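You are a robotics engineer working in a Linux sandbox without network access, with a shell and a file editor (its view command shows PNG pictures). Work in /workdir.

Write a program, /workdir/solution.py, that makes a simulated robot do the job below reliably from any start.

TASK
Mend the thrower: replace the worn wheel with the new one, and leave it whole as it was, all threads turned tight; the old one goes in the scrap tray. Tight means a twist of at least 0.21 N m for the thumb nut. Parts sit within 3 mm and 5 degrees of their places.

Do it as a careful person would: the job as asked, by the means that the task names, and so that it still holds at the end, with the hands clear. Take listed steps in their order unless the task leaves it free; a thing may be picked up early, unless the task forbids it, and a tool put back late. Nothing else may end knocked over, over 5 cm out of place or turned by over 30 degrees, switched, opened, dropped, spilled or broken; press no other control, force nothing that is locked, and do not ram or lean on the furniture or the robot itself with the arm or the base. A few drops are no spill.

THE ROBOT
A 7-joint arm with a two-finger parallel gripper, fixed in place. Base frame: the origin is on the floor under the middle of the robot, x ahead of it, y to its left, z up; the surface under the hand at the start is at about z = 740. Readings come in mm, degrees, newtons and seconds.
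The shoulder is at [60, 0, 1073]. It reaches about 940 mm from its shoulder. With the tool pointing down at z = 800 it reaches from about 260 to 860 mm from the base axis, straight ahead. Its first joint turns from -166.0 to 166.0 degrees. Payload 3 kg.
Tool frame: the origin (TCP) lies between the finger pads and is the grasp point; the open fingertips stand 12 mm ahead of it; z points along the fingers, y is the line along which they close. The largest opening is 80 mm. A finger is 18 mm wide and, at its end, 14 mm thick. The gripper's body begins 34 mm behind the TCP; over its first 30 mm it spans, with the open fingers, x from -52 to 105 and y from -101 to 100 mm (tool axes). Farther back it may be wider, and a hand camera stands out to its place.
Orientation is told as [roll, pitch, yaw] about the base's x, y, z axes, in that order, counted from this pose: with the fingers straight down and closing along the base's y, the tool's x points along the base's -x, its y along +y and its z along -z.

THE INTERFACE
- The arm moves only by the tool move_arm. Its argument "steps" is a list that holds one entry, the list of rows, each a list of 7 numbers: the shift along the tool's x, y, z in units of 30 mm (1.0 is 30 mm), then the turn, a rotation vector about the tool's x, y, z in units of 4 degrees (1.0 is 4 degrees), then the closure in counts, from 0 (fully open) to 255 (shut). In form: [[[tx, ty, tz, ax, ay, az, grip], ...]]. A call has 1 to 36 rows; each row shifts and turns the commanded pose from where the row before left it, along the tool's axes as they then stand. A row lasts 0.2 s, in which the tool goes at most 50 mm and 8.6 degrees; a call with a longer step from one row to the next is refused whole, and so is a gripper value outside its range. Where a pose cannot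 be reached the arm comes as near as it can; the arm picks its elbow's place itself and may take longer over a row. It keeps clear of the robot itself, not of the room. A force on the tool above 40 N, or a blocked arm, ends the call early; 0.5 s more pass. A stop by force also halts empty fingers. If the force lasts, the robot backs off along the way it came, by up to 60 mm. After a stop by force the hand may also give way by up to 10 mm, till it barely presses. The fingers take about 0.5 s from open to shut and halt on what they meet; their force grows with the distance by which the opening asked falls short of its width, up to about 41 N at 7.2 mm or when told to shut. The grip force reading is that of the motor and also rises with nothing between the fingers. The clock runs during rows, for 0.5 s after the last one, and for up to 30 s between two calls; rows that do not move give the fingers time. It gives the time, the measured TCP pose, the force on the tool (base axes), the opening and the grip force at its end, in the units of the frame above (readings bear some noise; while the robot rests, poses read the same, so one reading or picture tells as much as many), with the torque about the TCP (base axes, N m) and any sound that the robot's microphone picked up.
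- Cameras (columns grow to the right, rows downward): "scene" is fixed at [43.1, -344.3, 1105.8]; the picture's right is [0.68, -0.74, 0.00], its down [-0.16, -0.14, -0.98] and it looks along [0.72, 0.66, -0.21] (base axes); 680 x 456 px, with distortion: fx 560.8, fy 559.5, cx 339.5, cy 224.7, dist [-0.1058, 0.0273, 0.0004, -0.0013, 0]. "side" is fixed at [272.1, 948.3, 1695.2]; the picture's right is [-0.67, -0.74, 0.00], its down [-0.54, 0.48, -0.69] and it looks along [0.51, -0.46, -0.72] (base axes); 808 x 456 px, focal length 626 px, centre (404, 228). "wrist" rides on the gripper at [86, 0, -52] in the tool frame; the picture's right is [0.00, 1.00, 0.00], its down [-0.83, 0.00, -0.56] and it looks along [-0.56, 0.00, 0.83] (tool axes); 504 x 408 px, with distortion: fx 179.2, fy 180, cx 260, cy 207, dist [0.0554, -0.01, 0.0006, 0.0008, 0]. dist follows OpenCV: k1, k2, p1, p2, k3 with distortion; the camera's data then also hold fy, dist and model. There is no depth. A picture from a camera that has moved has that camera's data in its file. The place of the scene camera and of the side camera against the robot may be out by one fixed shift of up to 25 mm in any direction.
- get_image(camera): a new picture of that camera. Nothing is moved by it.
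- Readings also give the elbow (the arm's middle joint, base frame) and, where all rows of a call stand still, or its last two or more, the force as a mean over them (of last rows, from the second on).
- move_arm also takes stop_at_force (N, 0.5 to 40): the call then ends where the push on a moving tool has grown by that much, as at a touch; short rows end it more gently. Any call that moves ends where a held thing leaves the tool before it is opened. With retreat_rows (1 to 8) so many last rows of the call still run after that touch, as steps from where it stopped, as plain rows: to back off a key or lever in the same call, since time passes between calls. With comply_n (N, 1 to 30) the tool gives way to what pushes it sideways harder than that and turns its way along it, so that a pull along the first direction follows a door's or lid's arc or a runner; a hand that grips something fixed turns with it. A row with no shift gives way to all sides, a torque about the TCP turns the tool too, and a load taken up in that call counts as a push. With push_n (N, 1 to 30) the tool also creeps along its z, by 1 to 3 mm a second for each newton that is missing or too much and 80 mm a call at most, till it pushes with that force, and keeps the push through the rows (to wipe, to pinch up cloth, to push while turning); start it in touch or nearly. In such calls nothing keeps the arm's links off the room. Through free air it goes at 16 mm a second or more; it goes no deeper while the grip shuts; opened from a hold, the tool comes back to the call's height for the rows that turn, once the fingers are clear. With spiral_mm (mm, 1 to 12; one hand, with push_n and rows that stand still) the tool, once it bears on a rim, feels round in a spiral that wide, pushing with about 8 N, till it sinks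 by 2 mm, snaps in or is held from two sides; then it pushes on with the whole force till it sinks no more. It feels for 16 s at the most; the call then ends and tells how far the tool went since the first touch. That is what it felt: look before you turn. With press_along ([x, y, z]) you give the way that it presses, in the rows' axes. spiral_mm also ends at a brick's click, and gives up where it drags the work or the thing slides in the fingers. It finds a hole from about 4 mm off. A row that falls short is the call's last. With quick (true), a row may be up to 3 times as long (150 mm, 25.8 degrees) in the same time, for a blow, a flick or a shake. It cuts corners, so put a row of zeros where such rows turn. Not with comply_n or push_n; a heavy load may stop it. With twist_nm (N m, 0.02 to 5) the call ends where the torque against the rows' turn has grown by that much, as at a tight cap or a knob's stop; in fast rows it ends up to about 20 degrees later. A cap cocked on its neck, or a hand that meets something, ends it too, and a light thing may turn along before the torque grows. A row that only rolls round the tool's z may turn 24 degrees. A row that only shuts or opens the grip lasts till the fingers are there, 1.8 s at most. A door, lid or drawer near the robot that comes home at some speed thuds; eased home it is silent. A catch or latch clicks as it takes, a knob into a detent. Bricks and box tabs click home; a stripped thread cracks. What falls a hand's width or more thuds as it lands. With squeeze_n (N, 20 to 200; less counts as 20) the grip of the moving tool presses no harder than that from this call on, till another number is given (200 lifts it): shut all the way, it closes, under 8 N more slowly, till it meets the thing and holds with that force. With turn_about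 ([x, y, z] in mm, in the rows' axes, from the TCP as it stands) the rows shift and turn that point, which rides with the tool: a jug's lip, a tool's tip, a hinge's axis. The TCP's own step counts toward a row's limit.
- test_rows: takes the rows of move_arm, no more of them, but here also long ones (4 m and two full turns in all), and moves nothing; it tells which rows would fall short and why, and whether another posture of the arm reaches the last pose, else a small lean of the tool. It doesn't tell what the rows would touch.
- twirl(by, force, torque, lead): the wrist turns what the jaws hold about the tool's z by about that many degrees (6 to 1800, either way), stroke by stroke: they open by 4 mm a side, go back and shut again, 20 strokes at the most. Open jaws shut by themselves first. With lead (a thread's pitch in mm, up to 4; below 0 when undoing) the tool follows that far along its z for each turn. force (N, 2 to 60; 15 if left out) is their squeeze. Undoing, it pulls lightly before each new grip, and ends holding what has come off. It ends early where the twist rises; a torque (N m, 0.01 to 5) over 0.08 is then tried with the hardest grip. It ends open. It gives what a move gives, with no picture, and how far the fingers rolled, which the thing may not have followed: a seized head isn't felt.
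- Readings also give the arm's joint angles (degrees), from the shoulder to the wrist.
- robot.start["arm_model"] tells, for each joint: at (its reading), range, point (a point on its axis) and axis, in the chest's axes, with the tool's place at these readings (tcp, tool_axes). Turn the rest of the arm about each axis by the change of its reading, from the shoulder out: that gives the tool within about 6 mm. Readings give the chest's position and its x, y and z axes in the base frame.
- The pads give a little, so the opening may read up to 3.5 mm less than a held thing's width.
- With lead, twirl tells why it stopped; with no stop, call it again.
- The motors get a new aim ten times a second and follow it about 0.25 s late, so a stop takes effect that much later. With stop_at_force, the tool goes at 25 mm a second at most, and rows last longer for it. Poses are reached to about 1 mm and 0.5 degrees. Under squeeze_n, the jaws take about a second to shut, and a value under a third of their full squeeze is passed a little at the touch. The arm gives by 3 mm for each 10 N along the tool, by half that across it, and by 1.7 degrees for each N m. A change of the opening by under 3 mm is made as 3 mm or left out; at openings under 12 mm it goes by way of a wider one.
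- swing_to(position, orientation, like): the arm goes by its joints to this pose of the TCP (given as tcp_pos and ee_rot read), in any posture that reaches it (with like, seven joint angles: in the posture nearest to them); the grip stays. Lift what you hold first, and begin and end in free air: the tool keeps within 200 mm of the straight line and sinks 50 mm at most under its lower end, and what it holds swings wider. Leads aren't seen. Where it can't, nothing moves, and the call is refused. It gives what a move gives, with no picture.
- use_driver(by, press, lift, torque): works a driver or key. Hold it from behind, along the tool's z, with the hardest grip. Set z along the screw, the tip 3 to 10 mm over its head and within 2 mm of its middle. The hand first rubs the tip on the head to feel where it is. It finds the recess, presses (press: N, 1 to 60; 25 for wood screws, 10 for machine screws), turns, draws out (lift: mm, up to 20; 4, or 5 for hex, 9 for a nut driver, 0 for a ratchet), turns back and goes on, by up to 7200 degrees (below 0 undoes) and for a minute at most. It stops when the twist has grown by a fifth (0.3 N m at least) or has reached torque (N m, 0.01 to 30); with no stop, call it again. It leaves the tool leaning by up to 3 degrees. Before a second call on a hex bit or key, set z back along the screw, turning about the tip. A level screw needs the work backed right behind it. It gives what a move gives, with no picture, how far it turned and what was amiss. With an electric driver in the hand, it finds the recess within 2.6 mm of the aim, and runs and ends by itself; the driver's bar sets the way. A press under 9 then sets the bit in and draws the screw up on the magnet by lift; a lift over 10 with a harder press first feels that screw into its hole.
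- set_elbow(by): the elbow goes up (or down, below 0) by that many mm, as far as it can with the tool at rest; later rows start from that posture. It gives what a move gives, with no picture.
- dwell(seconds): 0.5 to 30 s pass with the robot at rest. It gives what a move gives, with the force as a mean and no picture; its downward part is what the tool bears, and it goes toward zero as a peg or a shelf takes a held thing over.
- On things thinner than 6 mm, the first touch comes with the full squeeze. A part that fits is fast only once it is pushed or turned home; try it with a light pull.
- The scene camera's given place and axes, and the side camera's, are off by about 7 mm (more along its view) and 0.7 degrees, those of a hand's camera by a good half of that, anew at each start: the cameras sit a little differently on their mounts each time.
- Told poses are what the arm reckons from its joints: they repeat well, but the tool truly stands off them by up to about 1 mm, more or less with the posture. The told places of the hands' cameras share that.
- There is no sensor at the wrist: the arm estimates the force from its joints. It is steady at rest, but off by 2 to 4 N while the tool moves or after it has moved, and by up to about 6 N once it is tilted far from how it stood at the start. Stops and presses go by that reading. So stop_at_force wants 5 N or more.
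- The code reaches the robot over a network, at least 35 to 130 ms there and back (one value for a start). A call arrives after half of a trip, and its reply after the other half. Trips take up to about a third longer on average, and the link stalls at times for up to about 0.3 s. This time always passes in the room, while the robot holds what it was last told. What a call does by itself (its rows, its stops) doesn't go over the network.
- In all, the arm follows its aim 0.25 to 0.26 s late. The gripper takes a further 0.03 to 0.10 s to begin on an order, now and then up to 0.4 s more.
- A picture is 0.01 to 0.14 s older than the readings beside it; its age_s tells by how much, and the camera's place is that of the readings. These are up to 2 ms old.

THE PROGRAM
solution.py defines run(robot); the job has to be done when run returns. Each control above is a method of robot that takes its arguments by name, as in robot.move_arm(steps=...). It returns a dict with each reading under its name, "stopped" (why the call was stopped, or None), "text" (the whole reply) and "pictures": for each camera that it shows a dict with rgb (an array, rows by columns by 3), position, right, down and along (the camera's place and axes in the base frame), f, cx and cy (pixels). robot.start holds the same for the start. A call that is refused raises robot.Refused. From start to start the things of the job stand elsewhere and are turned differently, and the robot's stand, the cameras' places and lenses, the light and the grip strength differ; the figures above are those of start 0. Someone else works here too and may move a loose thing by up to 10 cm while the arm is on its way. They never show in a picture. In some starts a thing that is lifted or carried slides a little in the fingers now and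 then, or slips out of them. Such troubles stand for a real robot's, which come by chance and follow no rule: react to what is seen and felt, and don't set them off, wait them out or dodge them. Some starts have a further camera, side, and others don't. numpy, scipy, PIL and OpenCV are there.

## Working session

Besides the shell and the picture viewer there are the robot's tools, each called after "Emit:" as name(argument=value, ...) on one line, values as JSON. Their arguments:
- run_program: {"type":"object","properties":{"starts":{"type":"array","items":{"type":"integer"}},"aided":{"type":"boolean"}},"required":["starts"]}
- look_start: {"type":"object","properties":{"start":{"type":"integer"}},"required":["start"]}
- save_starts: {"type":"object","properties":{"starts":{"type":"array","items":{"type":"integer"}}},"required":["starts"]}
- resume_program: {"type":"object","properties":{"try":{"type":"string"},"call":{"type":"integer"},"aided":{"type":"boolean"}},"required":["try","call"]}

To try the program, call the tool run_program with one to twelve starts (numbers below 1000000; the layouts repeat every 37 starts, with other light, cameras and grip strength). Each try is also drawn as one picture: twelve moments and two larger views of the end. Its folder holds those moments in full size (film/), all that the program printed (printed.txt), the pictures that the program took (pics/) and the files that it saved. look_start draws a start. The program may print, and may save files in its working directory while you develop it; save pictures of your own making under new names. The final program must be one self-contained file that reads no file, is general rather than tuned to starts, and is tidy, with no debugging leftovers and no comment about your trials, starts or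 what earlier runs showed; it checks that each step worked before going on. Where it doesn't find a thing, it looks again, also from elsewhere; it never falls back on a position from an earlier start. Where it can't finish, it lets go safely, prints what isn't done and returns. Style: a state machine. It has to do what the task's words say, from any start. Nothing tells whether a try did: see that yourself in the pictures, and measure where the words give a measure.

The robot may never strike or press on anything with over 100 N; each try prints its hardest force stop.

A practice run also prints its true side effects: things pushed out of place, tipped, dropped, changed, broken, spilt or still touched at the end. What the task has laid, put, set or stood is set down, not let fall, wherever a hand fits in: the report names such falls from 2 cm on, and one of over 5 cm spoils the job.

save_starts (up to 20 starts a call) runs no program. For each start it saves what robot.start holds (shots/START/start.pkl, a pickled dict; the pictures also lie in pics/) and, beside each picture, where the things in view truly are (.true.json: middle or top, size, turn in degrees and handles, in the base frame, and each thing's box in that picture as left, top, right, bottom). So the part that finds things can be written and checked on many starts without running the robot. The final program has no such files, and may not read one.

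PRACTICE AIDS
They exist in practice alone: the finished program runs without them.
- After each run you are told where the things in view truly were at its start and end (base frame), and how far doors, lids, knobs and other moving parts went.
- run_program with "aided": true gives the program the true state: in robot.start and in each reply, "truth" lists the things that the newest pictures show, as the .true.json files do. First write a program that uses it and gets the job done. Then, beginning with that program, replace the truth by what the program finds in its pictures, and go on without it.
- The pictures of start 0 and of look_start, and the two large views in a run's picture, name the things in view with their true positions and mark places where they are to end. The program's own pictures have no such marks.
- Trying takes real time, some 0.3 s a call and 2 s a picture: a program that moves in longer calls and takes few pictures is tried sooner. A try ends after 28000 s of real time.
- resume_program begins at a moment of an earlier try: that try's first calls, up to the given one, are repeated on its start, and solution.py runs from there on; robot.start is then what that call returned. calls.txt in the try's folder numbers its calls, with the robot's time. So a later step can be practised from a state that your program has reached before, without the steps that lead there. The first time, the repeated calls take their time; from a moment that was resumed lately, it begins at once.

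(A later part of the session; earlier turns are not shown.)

```bash
cd /workdir/dev; cat p2_parts.py p4_table.py
```

```text
# ---------------------------------------------------------------------------- the thrower
# Its own frame has the origin in the middle of the hood's top, x towards the back, y to the left.
HOOD_HALF = np.array([82.0, 102.1])
HOOD_TOP = 115.0             # above the table, when it is on the thrower
HOOD_HEIGHT = 72.0
HANDLE = np.array([-14.0, 0.0, 14.0])                   # where it is held
HANDLE_WIDTH = 15.0
BALL_HOLE = (40.0, 0.0, 35.0, 35.0)                     # middle and half axes
PAW = [(-62.85, 0.0, 8.2, 9.15), (-45.5, 5.55, 5.8, 4.2), (-45.5, -5.55, 5.8, 4.2),
       (-53.75, 13.5, 4.9, 3.9), (-53.75, -13.5, 4.9, 3.9)]
STUDS = [(56.0, -72.0), (56.0, 72.0)]
SHAFTS = [(-25.0, -57.0), (-25.0, 57.0)]
TRAY_HALF, TRAY_FLOOR, TRAY_RIM = np.array([67.0, 57.0]), 4.0, 30.0
PITCH, THREAD_LENGTH = 1.0, 6.0
TIGHT = 0.21                 # N m


def spaced(low, high):
    return np.linspace(low, high, int((high - low) / 4) + 2)


def block(middle, half, low, high):
    """A solid is a cloud of points on its surface; this one is a box."""
    lines = spaced(-half[0], half[0]), spaced(-half[1], half[1]), spaced(low, high)
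    grid = np.stack(np.meshgrid(*lines, indexing="ij"), -1)
    skin = np.ones(grid.shape[:3], bool)
    skin[1:-1, 1:-1, :-1] = False
    return grid[skin] + (*middle, 0)


def drum(middle, radius, low, high):
    rings = [(radius, z) for z in spaced(low, high)] + [(r, z) for r in spaced(0, radius) for z in (low, high)]
    return np.vstack([ring(r, z, int(1.6 * r) + 6) for r, z in rings]) + (*middle, 0)


BASE_SOLIDS = [block((0, 0), HOOD_HALF, -HOOD_TOP, -HOOD_HEIGHT),
               *[block((0, y), (12, 14), -HOOD_TOP, 6 - HOOD_TOP) for y in (-116, 116)],             # feet
               *[block((0, y), (76, 2.5), -HOOD_HEIGHT, 5 - HOOD_HEIGHT) for y in (-18.5, 18.5)],    # rails
               *[drum(xy, 7, -HOOD_HEIGHT, 8) for xy in STUDS],
               *[drum(xy, *size) for xy in SHAFTS for size in ((4, -60, -13), (11, -HOOD_HEIGHT, -60))]]
HOOD_SOLIDS = [block((0, 0), HOOD_HALF, -HOOD_HEIGHT, 0), block(HANDLE[:2], (9, 36), 0, 24),
               drum(BALL_HOLE[:2], BALL_HOLE[2], 0, 4)]
TRAY_SOLIDS = [block((0, 0), TRAY_HALF, 0, TRAY_FLOOR),
               *[block(side * TRAY_HALF, np.where(side, 3, TRAY_HALF), 0, TRAY_RIM)
                 for side in np.array([(1, 0), (-1, 0), (0, 1), (0, -1)])]]

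# Colours as log ratios (red/green, green/blue), counted from those of the table's wood.
# Grey and dark are the hue of white at less brightness.
WOOD, WHITE, BLUE, RED, ORANGE, BRASS, GREEN, LIME, GREY, DARK = range(10)
HUES = np.array([(0.0, 0.0), (-0.34, -0.26), (-0.85, -0.55), (0.58, -0.24),
                 (0.27, 0.48), (-0.1, 0.64), (-0.72, -0.05), (-0.55, 0.5)], np.float32)
BORE, PLAIN, HUB = 0.5, 2.0, 4.5         # brightness of a hole, of an upright side, and of a white middle
HUB_RADIUS = 18.0
TYRE = [np.vstack([ring(radius, count=12)[[k - 1, k]] for radius in (20, 29)]) for k in range(12)]   # in convex pieces


@dataclass(frozen=True)
class Part:
    """A kind of round part. Heights count from its foot."""
    name: str
    colours: tuple
    drums: tuple             # radius, bottom and top of each cylinder of its shape, the widest last
    width: float             # the opening that it reads when held
    grip: float              # height at which it is held when upright
    seat: float              # height of its foot in the thrower's frame
    pin: float               # how far its pin or stud stands above that seat
    stances: tuple = (0, 90)  # tilts in which it can lie; without 180, both its ends are alike
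    marks: tuple = ()        # height, radius and brightness of each disc that shows on an end
    shading: float = 0.4     # how much its shading tells of its stance, beside its outline

    @property
    def radius(self):
        return self.drums[-1][0]

    @property
    def height(self):
        return self.drums[-1][2]

    @cached_property
    def rims(self):
        return np.array([np.vstack([ring(radius, z) for z in heights]) for radius, *heights in self.drums])

    @cached_property
    def solid(self):
        return np.vstack([drum((0, 0), *size) for size in self.drums])

    def could_read(self, opening):
        """Whether the fingers may stand so far apart on it, held in any way."""
        return min(self.height, self.width) - 2 < opening < np.hypot(self.height, self.width) + 1

    def resting(self, place, axes):
        """Its pose on a level, with its middle over a place on that level."""
        foot = place - self.height / 2 * axes[:, 2]
        return Pose(at_height(foot, place[2] - (self.rims @ axes[2]).min()), axes)

    def ground(self, pose):
        """The place under its middle, level with its lowest point."""
        return at_height(pose.at(self.height / 2 * UP), pose.at(self.rims)[..., 2].min())


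NUT = Part("thumb nut", (DARK,), ((9.0, 0.0, 12.0), (14.5, 12.0, 24.0)), width=28.5, grip=18.0, seat=0.0, pin=10.0,
           stances=(0, 65, 90, 180), marks=((0.0, 3.2, BORE),), shading=0.2)
CAP = Part("shaft cap", (DARK,), ((9.3, 0.0, 14.0),), width=18.1, grip=14.5, seat=-23.0, pin=10.0,
           stances=(0, 90, 180), marks=((0.0, 3.5, BORE),))
SPACER = Part("spacer", (BRASS, ORANGE), ((12.0, 0.0, 9.0),), width=23.0, grip=13.0, seat=-32.0, pin=19.0)
NEW_WHEEL = Part("new wheel", (ORANGE, BRASS), ((28.0, 0.0, 28.0),), width=55.6, grip=22.0, seat=-60.0, pin=47.0,
                 marks=((0.0, HUB_RADIUS + 1.5, HUB), (28.0, HUB_RADIUS + 1.5, HUB)))
WORN_WHEEL = replace(NEW_WHEEL, name="worn wheel", colours=(GREY, DARK))


class Where(Enum):
    SEATED = "on its seat in the thrower"
    TIGHT = "turned tight"
    HELD = "in the hand"
    PARKED = "upright on the table, with room round it"
    SCRAPPED = "in the scrap tray"
    ASTRAY = "found somewhere else"
    LOST = "not where it should be"


@dataclass(eq=False)
class Thing:
    """One part, with its seat and its last known pose; while it is held, that is in the tool's frame."""
    part: Part
    home: np.ndarray
    pose: Pose
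    where: Where = Where.SEATED
    width: float = 0.0       # across it, the way it is held
    undone: float = 0.0      # how far a nut has been turned up its thread

    @classmethod
    def seated(cls, part, thrower, xy):
        home = thrower.at((*xy, part.seat))
        return cls(part, home, Pose(home, np.eye(3)))

    @property
    def ground(self):
        return self.part.ground(self.pose)

    def is_near_home(self, place, distance):
        return self.home is not None and apart(place, self.home) < distance

    @property
    def coloured(self):
        """Convex solids that cover what shows its colour from above."""
        if self.part in (NEW_WHEEL, WORN_WHEEL):
            return [self.ground + self.part.height * UP + piece for piece in TYRE]
        return [self.pose.at(self.part.solid)]


# ---------------------------------------------------------------------------- the table
LOW, BALLS, TALL = 32.0, 80.0, 300.0     # heights taken for small things, the tray of balls, and other large ones
SPARE_REACH = (110, 20)                  # the hood is left that far within reach, or at least that far


def outside_hood(pose, points):
    """How far points lie outside the hood's outline, as seen from above."""
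    return np.linalg.norm(np.maximum(np.abs(pose.local(points)[..., :2]) - HOOD_HALF, 0), axis=-1)


class Table:
    """What is known to stand on the table, and a map of where the table has been seen bare."""
    STEP = 5.0

    def __init__(self, thrower, views):
        self.thrower = self.hood = thrower
        self.tray = self.hood_spot = None
        self.things = []
        self.z = thrower.place[2] - HOOD_TOP
        self.cells = level_grid(at_height(thrower.place, self.z), 650, self.STEP)
        self.bare, self.red, self.green = np.zeros((3, *self.cells.shape[:2]), bool)
        for view in views:
            self.note(view)
        self.top = filled_hull(np.argwhere(ndimage.binary_opening(self.bare, iterations=4))[:, ::-1], self.bare.shape)
        unknown = self.top & ~self.bare & (outside_hood(thrower, self.cells) > 50)
        self.tall = ndimage.binary_opening(unknown, np.ones((16, 16)))

    def note(self, view):
        near = np.linalg.norm(self.cells - view.camera.place, axis=2) < 2.4 * (view.camera.place[2] - self.z)
        self.bare |= near & (view.sample(ndimage.binary_erosion(view.mask(WOOD), iterations=2), self.cells) > 0.5)
        for seen, mask in ((self.red, view.mask(RED)), (self.green, view.mask(GREEN, LIME))):
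            seen |= view.sample(ndimage.binary_opening(mask, iterations=3), self.cells) > 0.9

    def within(self, point, radius):
        return np.linalg.norm((self.cells - point)[..., :2], axis=2) < radius

    def cell(self, points):
        steps = np.round((points - self.cells[0, 0])[..., :2] / self.STEP)
        return tuple(np.clip(steps, 0, len(self.cells) - 1).astype(int).T)

    def confirm(self, view, region):
        """Whether a region is still bare in a new picture. What stands there is entered."""
        taken = ndimage.binary_opening(view.sample(view.mask(WOOD) | view.covered, self.cells) < 0.5)
        if not (taken & region).any():
            return True
        self.bare &= ~(taken & ndimage.binary_dilation(region, iterations=12))
        return False

    # ------------------------------------------------------------------------ what stands where
    def others(self, but=None):
        return [thing for thing in self.things if thing is not but and thing.where not in (Where.HELD, Where.LOST)]

    def solids(self, but=None):
        placed = [(self.thrower, BASE_SOLIDS), (self.hood, HOOD_SOLIDS), (self.tray, TRAY_SOLIDS)]
        placed += [(thing.pose, [thing.part.solid]) for thing in self.others(but)]
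        return [pose.at(solid) for pose, solids in placed if pose for solid in solids]

    def screens(self, thing, place):
        """The solids that may hide a part on a place, or be taken for it. A shaft does not hide its cap."""
        solids = [solid for solid in self.solids(thing) if thing.part is not CAP or np.ptp(solid[:, 0]) > 9]
        pieces = [solid[solid[:, 2] > place[2] + 3] for solid in solids]
        for other in self.others(thing):
            if set(other.part.colours) & set(thing.part.colours) and not self.under_hood(other):
                pieces += other.coloured
        return [piece for piece in pieces if len(piece)]

    def is_twin(self, thing, pose):
        """Whether a part seen in a pose is another, known one of the same kind."""
        return any(other.part is thing.part and apart(other.ground, thing.part.ground(pose)) < 1.5 * thing.part.radius
                   and not self.under_hood(other) for other in self.others(thing))

    def under_hood(self, thing):
        return (self.hood is not None and outside_hood(self.hood, thing.pose.place) == 0
                and self.hood.local(thing.pose.place)[2] < -5)

    def heights(self, but=None):
        """How high the known solids stand above the table in each cell."""
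        points, heights = np.vstack(self.solids(but)), np.zeros(self.bare.shape)
        np.maximum.at(heights, self.cell(points), points[:, 2] - self.z)
        return ndimage.grey_closing(heights, 2)

    def obstacles(self, but=None):
        """Points on all that stands on the table, known or not, save a thing that is to be taken."""
        unknown = self.top & ~self.bare & ~ndimage.binary_dilation(self.heights(but) > 0, iterations=4)
        if but:
            unknown &= ~self.within(but.ground, but.part.radius + 20)
        green, red = (ndimage.binary_dilation(seen, iterations=5) for seen in (self.green, self.red))
        heights = np.select([~self.tall, green, red], [LOW, BALLS, LOW], TALL)
        return np.vstack(self.solids(but) + [self.cells[unknown & (heights >= level)] + level * UP
                                             for level in (LOW, 55, BALLS, 130, 185, 240, TALL)])

    def room(self, but=None):
        """Each cell's distance from the nearest one that is not free."""
        bare = self.bare | self.within(but.ground, but.part.radius + 20) if but else self.bare
        free = bare & self.top & (self.heights(but) == 0)
        if self.hood_spot:
            free &= outside_hood(self.hood_spot, self.cells) > 5
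        return ndimage.distance_transform_edt(free) * self.STEP

    def is_parked(self, thing):
        return (thing.pose.tilt < 1 and abs(thing.pose.place[2] - self.z) < 1
                and self.room(thing)[self.cell(thing.pose.place)] > thing.part.radius + 30)

    def in_tray(self, place):
        return (np.abs(self.tray.local(place)[:2]) < TRAY_HALF - 15).all()

    def likely_places(self, view, thing, near):
        """The places in a view at which a part may lie, the likeliest first."""
        part = thing.part
        levels = ndimage.grey_opening(self.heights(thing), 5)
        ground = self.cells + levels[..., None] * UP
        coloured = np.nan_to_num(view.sample(view.mask(*part.colours), ground + part.height / 2 * UP))
        size = int(part.radius / self.STEP) * 2 + 1
        density = ndimage.uniform_filter(ndimage.gaussian_filter(coloured, 0.7), size)
        peaks = (density == ndimage.maximum_filter(density, size)) & (density > 0.15)
        known = self.bare | ~self.tall | (levels > 0)
        places = list(ground[peaks & known & self.top & self.within(view.camera.place, 330)])
        places = sorted(places, key=lambda place: apart(place, near))[:25]
        if thing.is_near_home(near, 50):
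            places += [thing.home + lift * UP for lift in (0, part.pin / 2, part.pin)]
        fits = [fit_stance([Patch(view, part, place, self.screens(thing, place))], place, turns=2)[0]
                for place in places]
        fits.sort(key=lambda fit: apart(fit.pose.place, near) / 1500 - fit.score)
        return [part.ground(fit.pose) for fit in fits if fit.match > 0.45 and not self.is_twin(thing, fit.pose)]

    # ------------------------------------------------------------------------ where things can go
    def choose_hood_spot(self, reaches):
        """A pose for the hood on the table: well clear of all, and off the ways of the small parts."""
        self.hood_spot = None
        room = self.room()
        avoid = np.vstack([np.linspace(self.thrower.place, self.tray.place, 8), self.thrower.at(BASE_SOLIDS[0][::40]),
                           self.thrower.at((-170, 0, 0)), [thing.ground for thing in self.others()]])
        options = []
        for turn in (0, 90):
            axes = turn_z(self.thrower.yaw + turn)
            around = level_grid(np.zeros(3), 135, self.STEP)
            margin = ndimage.minimum_filter(room, footprint=outside_hood(Pose(np.zeros(3), axes), around) == 0)
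            for cell in np.argwhere(margin[::3, ::3] >= 15) * 3:
                pose = Pose(self.cells[tuple(cell)] + HOOD_HEIGHT * UP, axes)
                score = (min(margin[tuple(cell)], 45) + 0.5 * min(outside_hood(pose, avoid).min(), 130)
                         - 0.06 * apart(pose.place, self.thrower.place) - turn / 9)
                options.append((score, pose))
        options.sort(key=lambda option: -option[0])
        self.hood_spot = next((pose for spare in SPARE_REACH for _, pose in options if reaches(pose, spare)), None)
        if self.hood_spot is None:
            raise Trouble("there is no room on the table for the hood")

    def spots(self, part, ample):
        """Places on the table with room for a part, the best first. More room than ample is no gain."""
        cells, room = self.cells[::4, ::4].reshape(-1, 3), self.room()[::4, ::4].ravel() - part.radius
        edge = ndimage.distance_transform_edt(self.top)[::4, ::4].ravel() * self.STEP
        cost = (np.linalg.norm((cells - self.thrower.at((-150, 0, 0)))[:, :2], axis=1)
                - 4 * np.minimum(room, ample) - 2 * np.minimum(edge, 110))
        return [cells[index] for index in np.argsort(cost) if room[index] >= 36]
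```

```bash
cd /workdir/dev; cat p3_vision.py
```

```text
# ---------------------------------------------------------------------------- seeing
GOOD_MATCH = 0.68             # of a part's outline with its pixels
MOUNT_DOUBT = np.array([8.0, 8.0, 8.0, 2.0, 2.0, 2.0])


def hue_and_light(picture):
    logs = np.log(cv2.GaussianBlur(np.float32(picture["rgb"]), (0, 0), 0.7) + 10)
    return logs[..., :2] - logs[..., 1:], logs.mean(2)


def wood_hue(picture):
    """The hue that a camera gives to the table: a common one, with white common beside it."""
    hue = hue_and_light(picture)[0].reshape(-1, 2)
    edges = np.arange(-0.5, 0.8, 0.01)
    counts = ndimage.gaussian_filter(np.histogram2d(*hue.T, bins=(edges, edges))[0], 3)
    pairs = counts * np.sqrt(ndimage.shift(counts, -100 * HUES[WHITE], order=0))
    return edges[list(np.unravel_index(pairs.argmax(), pairs.shape))] + 0.005


class View:
    """A picture with its camera. The mount is the camera's error, a shift and a turn; for the
    hand's camera the tool's pose and its opening tell what the hand covers."""

    def __init__(self, picture, wood, mount=(0.0,) * 6, tool=None, gap=WIDE_OPEN):
        self.rgb = picture["rgb"].astype(np.float32)
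        self.lens = np.array([[picture["f"], 0, picture["cx"]],
                              [0, picture.get("fy", picture["f"]), picture["cy"]], [0, 0, 1]])
        self.distortion = np.array(picture.get("dist", np.zeros(5)), float)
        axes = np.array([picture["right"], picture["down"], picture["along"]]).T
        self.told = Pose(np.array(picture["position"], float), Rotation.from_matrix(axes).as_matrix())
        self.remount(mount)
        self.tool = tool
        hue, light = hue_and_light(picture)
        colours = np.linalg.norm((hue - wood)[:, :, None] - HUES, axis=3).argmin(2)
        wooden = np.linalg.norm(hue - wood, axis=2) < 0.08
        self.light = light - np.median(light[wooden] if wooden.sum() > 2000 else light)
        shades = np.select([self.light < -0.12, self.light < 0.27], [DARK, GREY], WHITE)
        self.colours = np.where(colours == WHITE, shades, colours)
        self.covered = self._hand(gap) if tool else np.zeros(self.colours.shape, bool)

    def remount(self, mount):
        self.camera = Pose(self.told.at(mount[:3]), self.told.axes @ turn_by(mount[3:]))

    def _hand(self, gap):
        covered = np.zeros(self.colours.shape, bool)
        covered[int(self.project(self.tool.at((20, 0, -34)))[1]):] = True
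        for side in (1, -1):
            corners = [(x, side * (gap / 2 + y), z) for x in (-12, 12)
                       for y, z in ((-2, 14), (18, 14), (-4, -36), (38, -36))]
            covered |= filled_hull(self.project(self.tool.at(corners)), covered.shape)
        return covered

    def project(self, points):
        seen = self.camera.local(points)
        x, y = np.moveaxis(seen[..., :2] / np.maximum(seen[..., 2:], 1e-3), -1, 0)
        k1, k2, p1, p2 = self.distortion[:4]
        r2 = np.minimum(x * x + y * y, 4.5)
        gain = 1 + k1 * r2 + k2 * r2 * r2
        bent = np.stack([x * gain + 2 * p1 * x * y + p2 * (r2 + 2 * x * x),
                         y * gain + p1 * (r2 + 2 * y * y) + 2 * p2 * x * y], -1)
        return np.clip(bent * np.diag(self.lens)[:2] + self.lens[:2, 2], -3000, 3000)

    def on_level(self, pixel, z):
        """Where the ray through a pixel meets a level plane."""
        flat = cv2.undistortPoints(np.array([[pixel]], float), self.lens, self.distortion).ravel()
        ray = self.camera.axes @ np.r_[flat, 1.0]
        return self.camera.place + ray * (z - self.camera.place[2]) / min(ray[2], -0.05)

    def sample(self, layer, points):
        """A layer's values where points show; NaN outside the picture."""
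        return sample(layer, self.project(points))

    def mask(self, *colours):
        return np.isin(self.colours, colours) & ~self.covered

    def outline(self, solid):
        """The pixels that a solid covers."""
        return filled_hull(self.project(solid), self.colours.shape)

    def share(self, colours, points):
        """The part of these points that shows one of these colours."""
        return float(np.nan_to_num(self.sample(self.mask(*colours), points)).mean())


def sample(layer, pixels):
    rows, columns = pixels[..., 1], pixels[..., 0]
    return ndimage.map_coordinates(np.asarray(layer, np.float32), [rows, columns], order=1, cval=np.nan)


def level_grid(centre, half, step):
    """Points on a level square, indexed by x, then y."""
    line = np.arange(-half, half + step / 2, step)
    x, y = np.meshgrid(line, line, indexing="ij")
    return centre + np.stack([x, y, 0 * x], -1)


def filled_hull(pixels, shape):
    """The mask of all pixels within the convex hull of some points of a picture."""
    corners = cv2.convexHull(np.float32(pixels))[:, 0].astype(float)
    low, high = np.clip([corners.min(0), corners.max(0) + 1], 0, shape[::-1]).astype(int)
    rows, columns = np.mgrid[low[1]:high[1], low[0]:high[0]]
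    inside = np.ones(rows.shape, bool)
    for (x, y), (next_x, next_y) in zip(corners, np.roll(corners, -1, 0)):
        inside &= (next_x - x) * (rows - y) >= (next_y - y) * (columns - x)
    mask = np.zeros(shape, bool)
    mask[low[1]:high[1], low[0]:high[0]] = inside
    return mask


def blobs(mask, least):
    """The connected regions of a mask, each filled to its convex hull, largest first."""
    borders = cv2.findContours(mask.astype(np.uint8), cv2.RETR_LIST, cv2.CHAIN_APPROX_SIMPLE)[0]
    outer = sorted((border for border in borders if cv2.contourArea(border, True) <= -least), key=cv2.contourArea)
    return [filled_hull(border[:, 0], mask.shape) for border in outer[::-1][:20]]


def middle_of(mask):
    return np.array([columns.mean(), rows.mean()])


def blue_spot(view, z):
    """Roughly where the largest blue thing is, or None."""
    found = blobs(ndimage.binary_opening(view.mask(BLUE), iterations=2), 500)
    return view.on_level(middle_of(found[0]), z) if found else None


def hood_pattern(local):
    """What points in the plane of the hood's top count for it when they are blue."""
    outside = (np.abs(local[..., :2]) - HOOD_HALF).max(-1)
    pattern = np.select([outside < 0, outside < 12], [1.0, -1.0])
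    pattern[(np.abs(local[..., :2] - HANDLE[:2]) < (12, 38)).all(-1)] = 0.0
    for (x, y, rx, ry), weight in [(BALL_HOLE, -0.5)] + [(mark, -5.0) for mark in PAW]:
        pattern[np.hypot((local[..., 0] - x) / rx, (local[..., 1] - y) / ry) < 1] = weight
    return np.float32(pattern)


def match_hood(view, near):
    """The level pose, near a point and at its height, in which the hood's pattern fits best; or None."""
    step, half = 3.0, 141.0
    grid = level_grid(near, 2.2 * half, step)
    blue = np.nan_to_num(view.sample(view.mask(BLUE), grid) * 2 - 1)
    best_score, best = 0.0, None
    for yaw in range(0, 360, 4):
        pattern = hood_pattern(level_grid(np.zeros(3), half, step) @ turn_z(yaw))
        scores = cv2.matchTemplate(blue, pattern, cv2.TM_CCORR) / np.abs(pattern).sum()
        if scores.max() > best_score:
            best_score, edge = scores.max(), len(pattern) // 2
            row, column = np.unravel_index(scores.argmax(), scores.shape)
            best = Pose(grid[row + edge, column + edge], turn_z(yaw))
    return best if best_score > 0.4 else None


def climb(score, count, step):
    """So many values near zero that give the best score."""
    simplex = np.vstack([np.zeros(count), step * np.eye(count)])
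    return minimize(lambda values: -score(values), simplex[0], method="Nelder-Mead",
                    options={"initial_simplex": simplex, "xatol": step / 30, "fatol": 0.002}).x


def tip_hood(view, guesses):
    """The pose in which the hood's pattern fits best, however tilted, starting from some guesses."""
    points = level_grid(np.zeros(3), 120, 3.0).reshape(-1, 3)
    pattern = hood_pattern(points)
    points, pattern = points[pattern != 0], pattern[pattern != 0]
    blue = np.float32(np.where(view.covered, np.nan, ndimage.gaussian_filter(view.mask(BLUE) * 2.0 - 1, 1.5)))

    def moved(pose, values):
        return Pose(pose.at(values[:3]), pose.axes @ turn_by(0.7 * values[3:]))

    def score(pose):
        votes = view.sample(blue, pose.at(points)) * pattern
        return np.nansum(votes) / (np.abs(pattern)[~np.isnan(votes)].sum() + 100)

    poses = [moved(guess, climb(lambda values: score(moved(guess, values)), 6, 10)) for guess in guesses]
    return max(poses, key=score)


def hood_edges():
    """Points on the edges of the hood's blue top, the ways out of the blue, and which are walls."""
    points, outward, walls = [], [], []
    along = np.linspace(-1, 1, 34)[1:-1, None]
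    for side in np.array([(1, 0, 0), (-1, 0, 0), (0, 1, 0), (0, -1, 0)], float):
        points.append((side + along * np.cross(UP, side)) * np.r_[HOOD_HALF, 0])
        outward.append(np.tile(side, (len(along), 1)))
        walls += [True] * len(along)
    for x, y, rx, ry in [BALL_HOLE] + PAW:
        circle = ring(1.0, count=int(rx) + 6)
        points.append(circle * (rx, ry, 0) + (x, y, 0))
        outward.append(-circle)
        walls += [rx > 20] * len(circle)
    return np.vstack(points), np.vstack(outward), np.array(walls)


def find_hood_edges(view, pose, reach):
    """For each edge point, where the blue ends within some pixels of it, and the way across."""
    points, outward, walls = hood_edges()
    points, outward = pose.at(points), outward @ pose.axes.T
    pixels = view.project(points)
    tangent = view.project(points + 0.5 * np.cross(pose.axes[:, 2], outward)) - pixels
    across = tangent[:, ::-1] * (-1, 1) / (np.linalg.norm(tangent, axis=1, keepdims=True) + 1e-9)
    across *= np.sign(((view.project(points + 0.5 * outward) - pixels) * across).sum(1, keepdims=True))
    steps = np.arange(-reach - 1, reach + 1.01, 0.25)
    blueness = np.where(view.covered, np.nan, view.rgb[..., 2] - view.rgb[..., 0])
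    profile = sample(blueness, pixels[:, None] + steps[:, None] * across[:, None])
    fall = -4 * ndimage.gaussian_filter1d(np.nan_to_num(profile), 2.5, axis=1, order=1, mode="nearest")
    peak = fall[:, 4:-4].argmax(1) + 4
    before, top, after = (fall[np.arange(len(peak)), peak + k] for k in (-1, 0, 1))
    offset = steps[peak] + np.clip((before - after) / (8 * np.minimum(before - 2 * top + after, -1e-6)), -1, 1)
    hides_wall = ((view.camera.place - points) * outward).sum(1) < 0
    good = ~np.isnan(profile).any(1) & (top > 12) & (top >= before) & (top >= after)
    good &= np.where(walls, hides_wall, reach < 5)
    return good, (pixels + offset[:, None] * across)[good], across[good]


def fit_hood(views, pose, doubt, mount=None):
    """The hood's exact pose from its edges, or None. Doubt is how far each of the pose's shifts
    and turns may be off. With a mount given, the camera's error is fitted too and left in it."""
    points = hood_edges()[0]
    values = np.zeros(6) if mount is None else np.r_[np.zeros(6), mount / MOUNT_DOUBT]

    def apply(values):
        if mount is not None:
            mount[:] = values[6:] * MOUNT_DOUBT
            for view in views:
                view.remount(mount)
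        change = values[:6] * doubt
        return Pose(pose.place + change[:3], turn_by(change[3:]) @ pose.axes)

    def misses(values, edges):
        placed = apply(values).at(points)
        return np.concatenate([((view.project(placed[good]) - found) * across).sum(1)
                               for view, (good, found, across) in zip(views, edges)])

    def costs(values, edges, scale):
        miss = misses(values, edges) / scale
        return np.r_[scale * np.sign(miss) * np.sqrt(np.log1p(miss ** 2)), values]

    for reach in (16, 8, 4, 2, 2):
        edges = [find_hood_edges(view, apply(values), reach) for view in views]
        values = least_squares(costs, values, args=(edges, max(0.4, reach / 6))).x
    return apply(values) if (np.abs(misses(values, edges)) < 0.8).sum() >= 60 * len(views) else None


def measure_hood(view, guesses):
    """The hood's exact pose in one view, however it lies; or None."""
    return fit_hood([view], tip_hood(view, guesses), (10,) * 6) if guesses else None


class Patch:
    """The piece of a view round a place where a part may lie, seen head-on. What the hand or
    any of some solids cover counts neither for the part nor against it."""
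    HALF = 50

    def __init__(self, view, part, place, solids):
        sight = place + part.height / 2 * UP - view.camera.place
        right = unit(np.cross(view.camera.axes[:, 1], sight))
        self.eye = Pose(view.camera.place, np.column_stack([right, np.cross(unit(sight), right), unit(sight)]))
        step = (1.5 * part.radius + 22) / self.HALF
        self.part, self.zoom = part, np.linalg.norm(sight) / step
        points = self.eye.at(step * level_grid(self.zoom * UP, self.HALF, 1.0))
        hidden = np.zeros(points.shape[:2], np.uint8)
        for solid in solids:
            cv2.fillConvexPoly(hidden, cv2.convexHull(self.pixels(solid)), 1, shift=4)
        self.shown = (view.sample(~view.covered, points) > 0.5) & ~ndimage.binary_dilation(hidden, iterations=2)
        if part is SPACER:                   # brass tells it from whatever it lies on
            self.shown |= ndimage.binary_opening(view.sample(view.mask(BRASS), points) > 0.5, iterations=2)
        self.light = np.nan_to_num(view.sample(view.light, points))
        coloured = view.sample(view.mask(*part.colours), points) > 0.5
        self.pure = ndimage.binary_erosion(coloured | (self.light < -0.6), iterations=2)
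        if part.colours == (DARK,):          # the blur of the picture eats into dark things
            coloured = ndimage.binary_dilation(coloured)
        self.coloured = ndimage.gaussian_filter(np.float32(coloured), 0.7)
        self.border = cv2.getStructuringElement(cv2.MORPH_ELLIPSE, (2 * round(0.35 * part.radius / step) + 1,) * 2)

    def pixels(self, points):
        """Where points show, in sixteenths of a pixel."""
        seen = self.eye.local(points)
        flat = seen[..., 1::-1] * self.zoom / np.maximum(seen[..., 2:], 5)
        return np.int32(16 * np.clip(flat + self.HALF, -999, 999))

    def render(self, pose):
        """How bright the part would be in a pose, lit from above; zero beside it."""
        part, image = self.part, np.zeros(self.shown.shape, np.float32)
        eye, up = pose.local(self.eye.place), pose.axes[2]
        outward = ring(1.0) + np.roll(ring(1.0), -1, 0)
        drums = list(zip(self.pixels(pose.at(part.rims)), part.drums))
        for rims, (radius, low, high) in drums[::1 if eye[2] > part.drums[0][2] else -1]:
            lower, upper = np.split(rims, 2)
            sides = np.stack([lower, upper, np.roll(upper, -1, 0), np.roll(lower, -1, 0)], 1)
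            facing = outward @ eye > 2 * radius
            faces = [*zip(sides[facing], outward[facing] @ up / 2)]
            faces += [(lower, -up[2])] * int(eye[2] < low) + [(upper, up[2])] * int(eye[2] > high)
            for corners, rise in faces:
                cv2.fillConvexPoly(image, corners, PLAIN + rise, shift=4)
        for z, radius, tone in part.marks:
            if (eye[2] - z) * (z - part.height / 2) > 0:
                cv2.fillConvexPoly(image, self.pixels(pose.at(ring(radius, z))), tone, shift=4)
        return image

    def compare(self, pose):
        """For a pose: the area on which picture and part agree, the area that either claims, and
        the sums from which the correlation of their brightness follows."""
        image = self.render(pose)
        inside = np.uint8(image > 0)
        around = cv2.dilate(inside, self.border) > inside
        body = (inside > 0) & (image < HUB)
        shown = body & self.shown
        claimed = 0.85 * shown.sum() + 0.15 * body.sum() + self.coloured[around & self.shown].sum()
        core = (cv2.erode(inside, np.ones((3, 3))) > 0) & self.shown & (self.pure | ~body)
        pairs = np.array([cv2.GaussianBlur(image, (0, 0), 1.2)[core], self.light[core]])
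        pairs -= pairs.sum(1, keepdims=True) / (core.sum() + 1e-6)
        return self.coloured[shown].sum(), claimed + 1, pairs[0] @ pairs[1], *(pairs ** 2).sum(1)


@dataclass
class Fit:
    pose: Pose
    match: float             # of the outlines, from 0 to 1
    score: float             # that, and how well the brightness within them agrees


def fit_part(patches, place, axes, freedom):
    """The best fit of a part to some patches. It starts resting on a place; with a freedom of 2
    it may shift, with 3 turn too, with 6 also rise and tip."""
    part = patches[0].part

    def fit_at(values):
        x, y, turn, lift, *tip = np.r_[values, np.zeros(6 - freedom)]
        turned = turn_z(5 * turn) @ axes @ turn_by((3 * tip[0], 3 * tip[1], 0))
        pose = part.resting(place + (x, y, abs(lift)), turned)
        agreed, claimed, joint, drawn, seen = np.sum([patch.compare(pose) for patch in patches], 0)
        shading = joint / np.sqrt((drawn + 0.05 * claimed) * (seen + 0.02 * claimed))
        return Fit(pose, agreed / claimed, agreed / claimed + part.shading * shading)

    return fit_at(climb(lambda values: fit_at(values).score, freedom, 4))


def fit_stance(patches, place, turns=6):
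    """The fits of a part in the stances in which it can lie on a level, the best first."""
    part = patches[0].part
    fits = [fit_part(patches, place, turn_z(turn) @ turn_by((0, tilt, 0)), 3 if tilt % 180 else 2)
            for tilt in part.stances for turn in np.linspace(0, 360, turns if tilt % 180 else 1, endpoint=False)]
    return sorted(fits, key=lambda fit: -fit.score)


def fit_anyhow(patches, place, axis):
    """The best fit of a part that may also lean on something or hang on a pin. Where the pictures
    leave it open which end is which, the axis that it is thought to have decides."""
    fits = sorted(fit_stance(patches, place), key=lambda fit: -fit.score - 0.025 * fit.pose.axes[:2, 2] @ axis[:2])
    free = max((fit_part(patches, patches[0].part.ground(fit.pose), fit.pose.axes, 6) for fit in fits[:4]),
               key=lambda fit: fit.score)
    return free if free.score > fits[0].score + 0.07 else fits[0]


def find_tray(view, z):
    """The pose of the red tray (x along its length) on a level, or None."""
    for blob in blobs(ndimage.binary_closing(view.mask(RED), iterations=2), 300):
        grid = level_grid(view.on_level(middle_of(blob), z + TRAY_RIM), 130, 2)
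        inside = (view.sample(blob, grid) > 0.5) & (view.sample(blob, grid - 0.8 * TRAY_RIM * UP) > 0.5)
        if inside.any():
            middle, size, angle = cv2.minAreaRect(np.float32(grid[inside][:, :2]))
            if np.abs(np.array(sorted(size, reverse=True)) - 2 * TRAY_HALF).max() < 15:
                return Pose(at_height(middle, z), turn_z(angle + 90 * (size[1] > size[0])))
    return None


def find_hub(view, top):
    """The middle of a wheel's white hub near a place on its top, and the yaw of a corner of its
    hexagonal bore; or None."""
    grid = level_grid(top, 30, 0.25)
    offsets = (grid - top)[..., :2]
    white = np.nan_to_num(view.sample(view.rgb[..., 2], grid))
    bright = np.percentile(white[np.linalg.norm(offsets, axis=2) < HUB_RADIUS - 4], 70)
    for blob in blobs(white > 0.65 * bright, 4000):
        middle = offsets[blob].mean(0)
        if np.linalg.norm(middle) < 10 and abs(np.sqrt(blob.sum() / np.pi) / 4 - HUB_RADIUS) < 2:
            dark = np.clip(0.85 - white / bright, 0, 0.6) * (np.linalg.norm(offsets - middle, axis=2) < 6.5)
            spokes = (offsets - np.average(offsets, (0, 1), dark[..., None] * np.ones(2) + 1e-9)) @ (1, 1j)
            corner = np.angle((dark * (np.abs(spokes) > 2.5) * np.exp(6j * np.angle(spokes))).sum(), deg=True) / 6
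            return top + np.r_[middle, 0], corner
    return None
```

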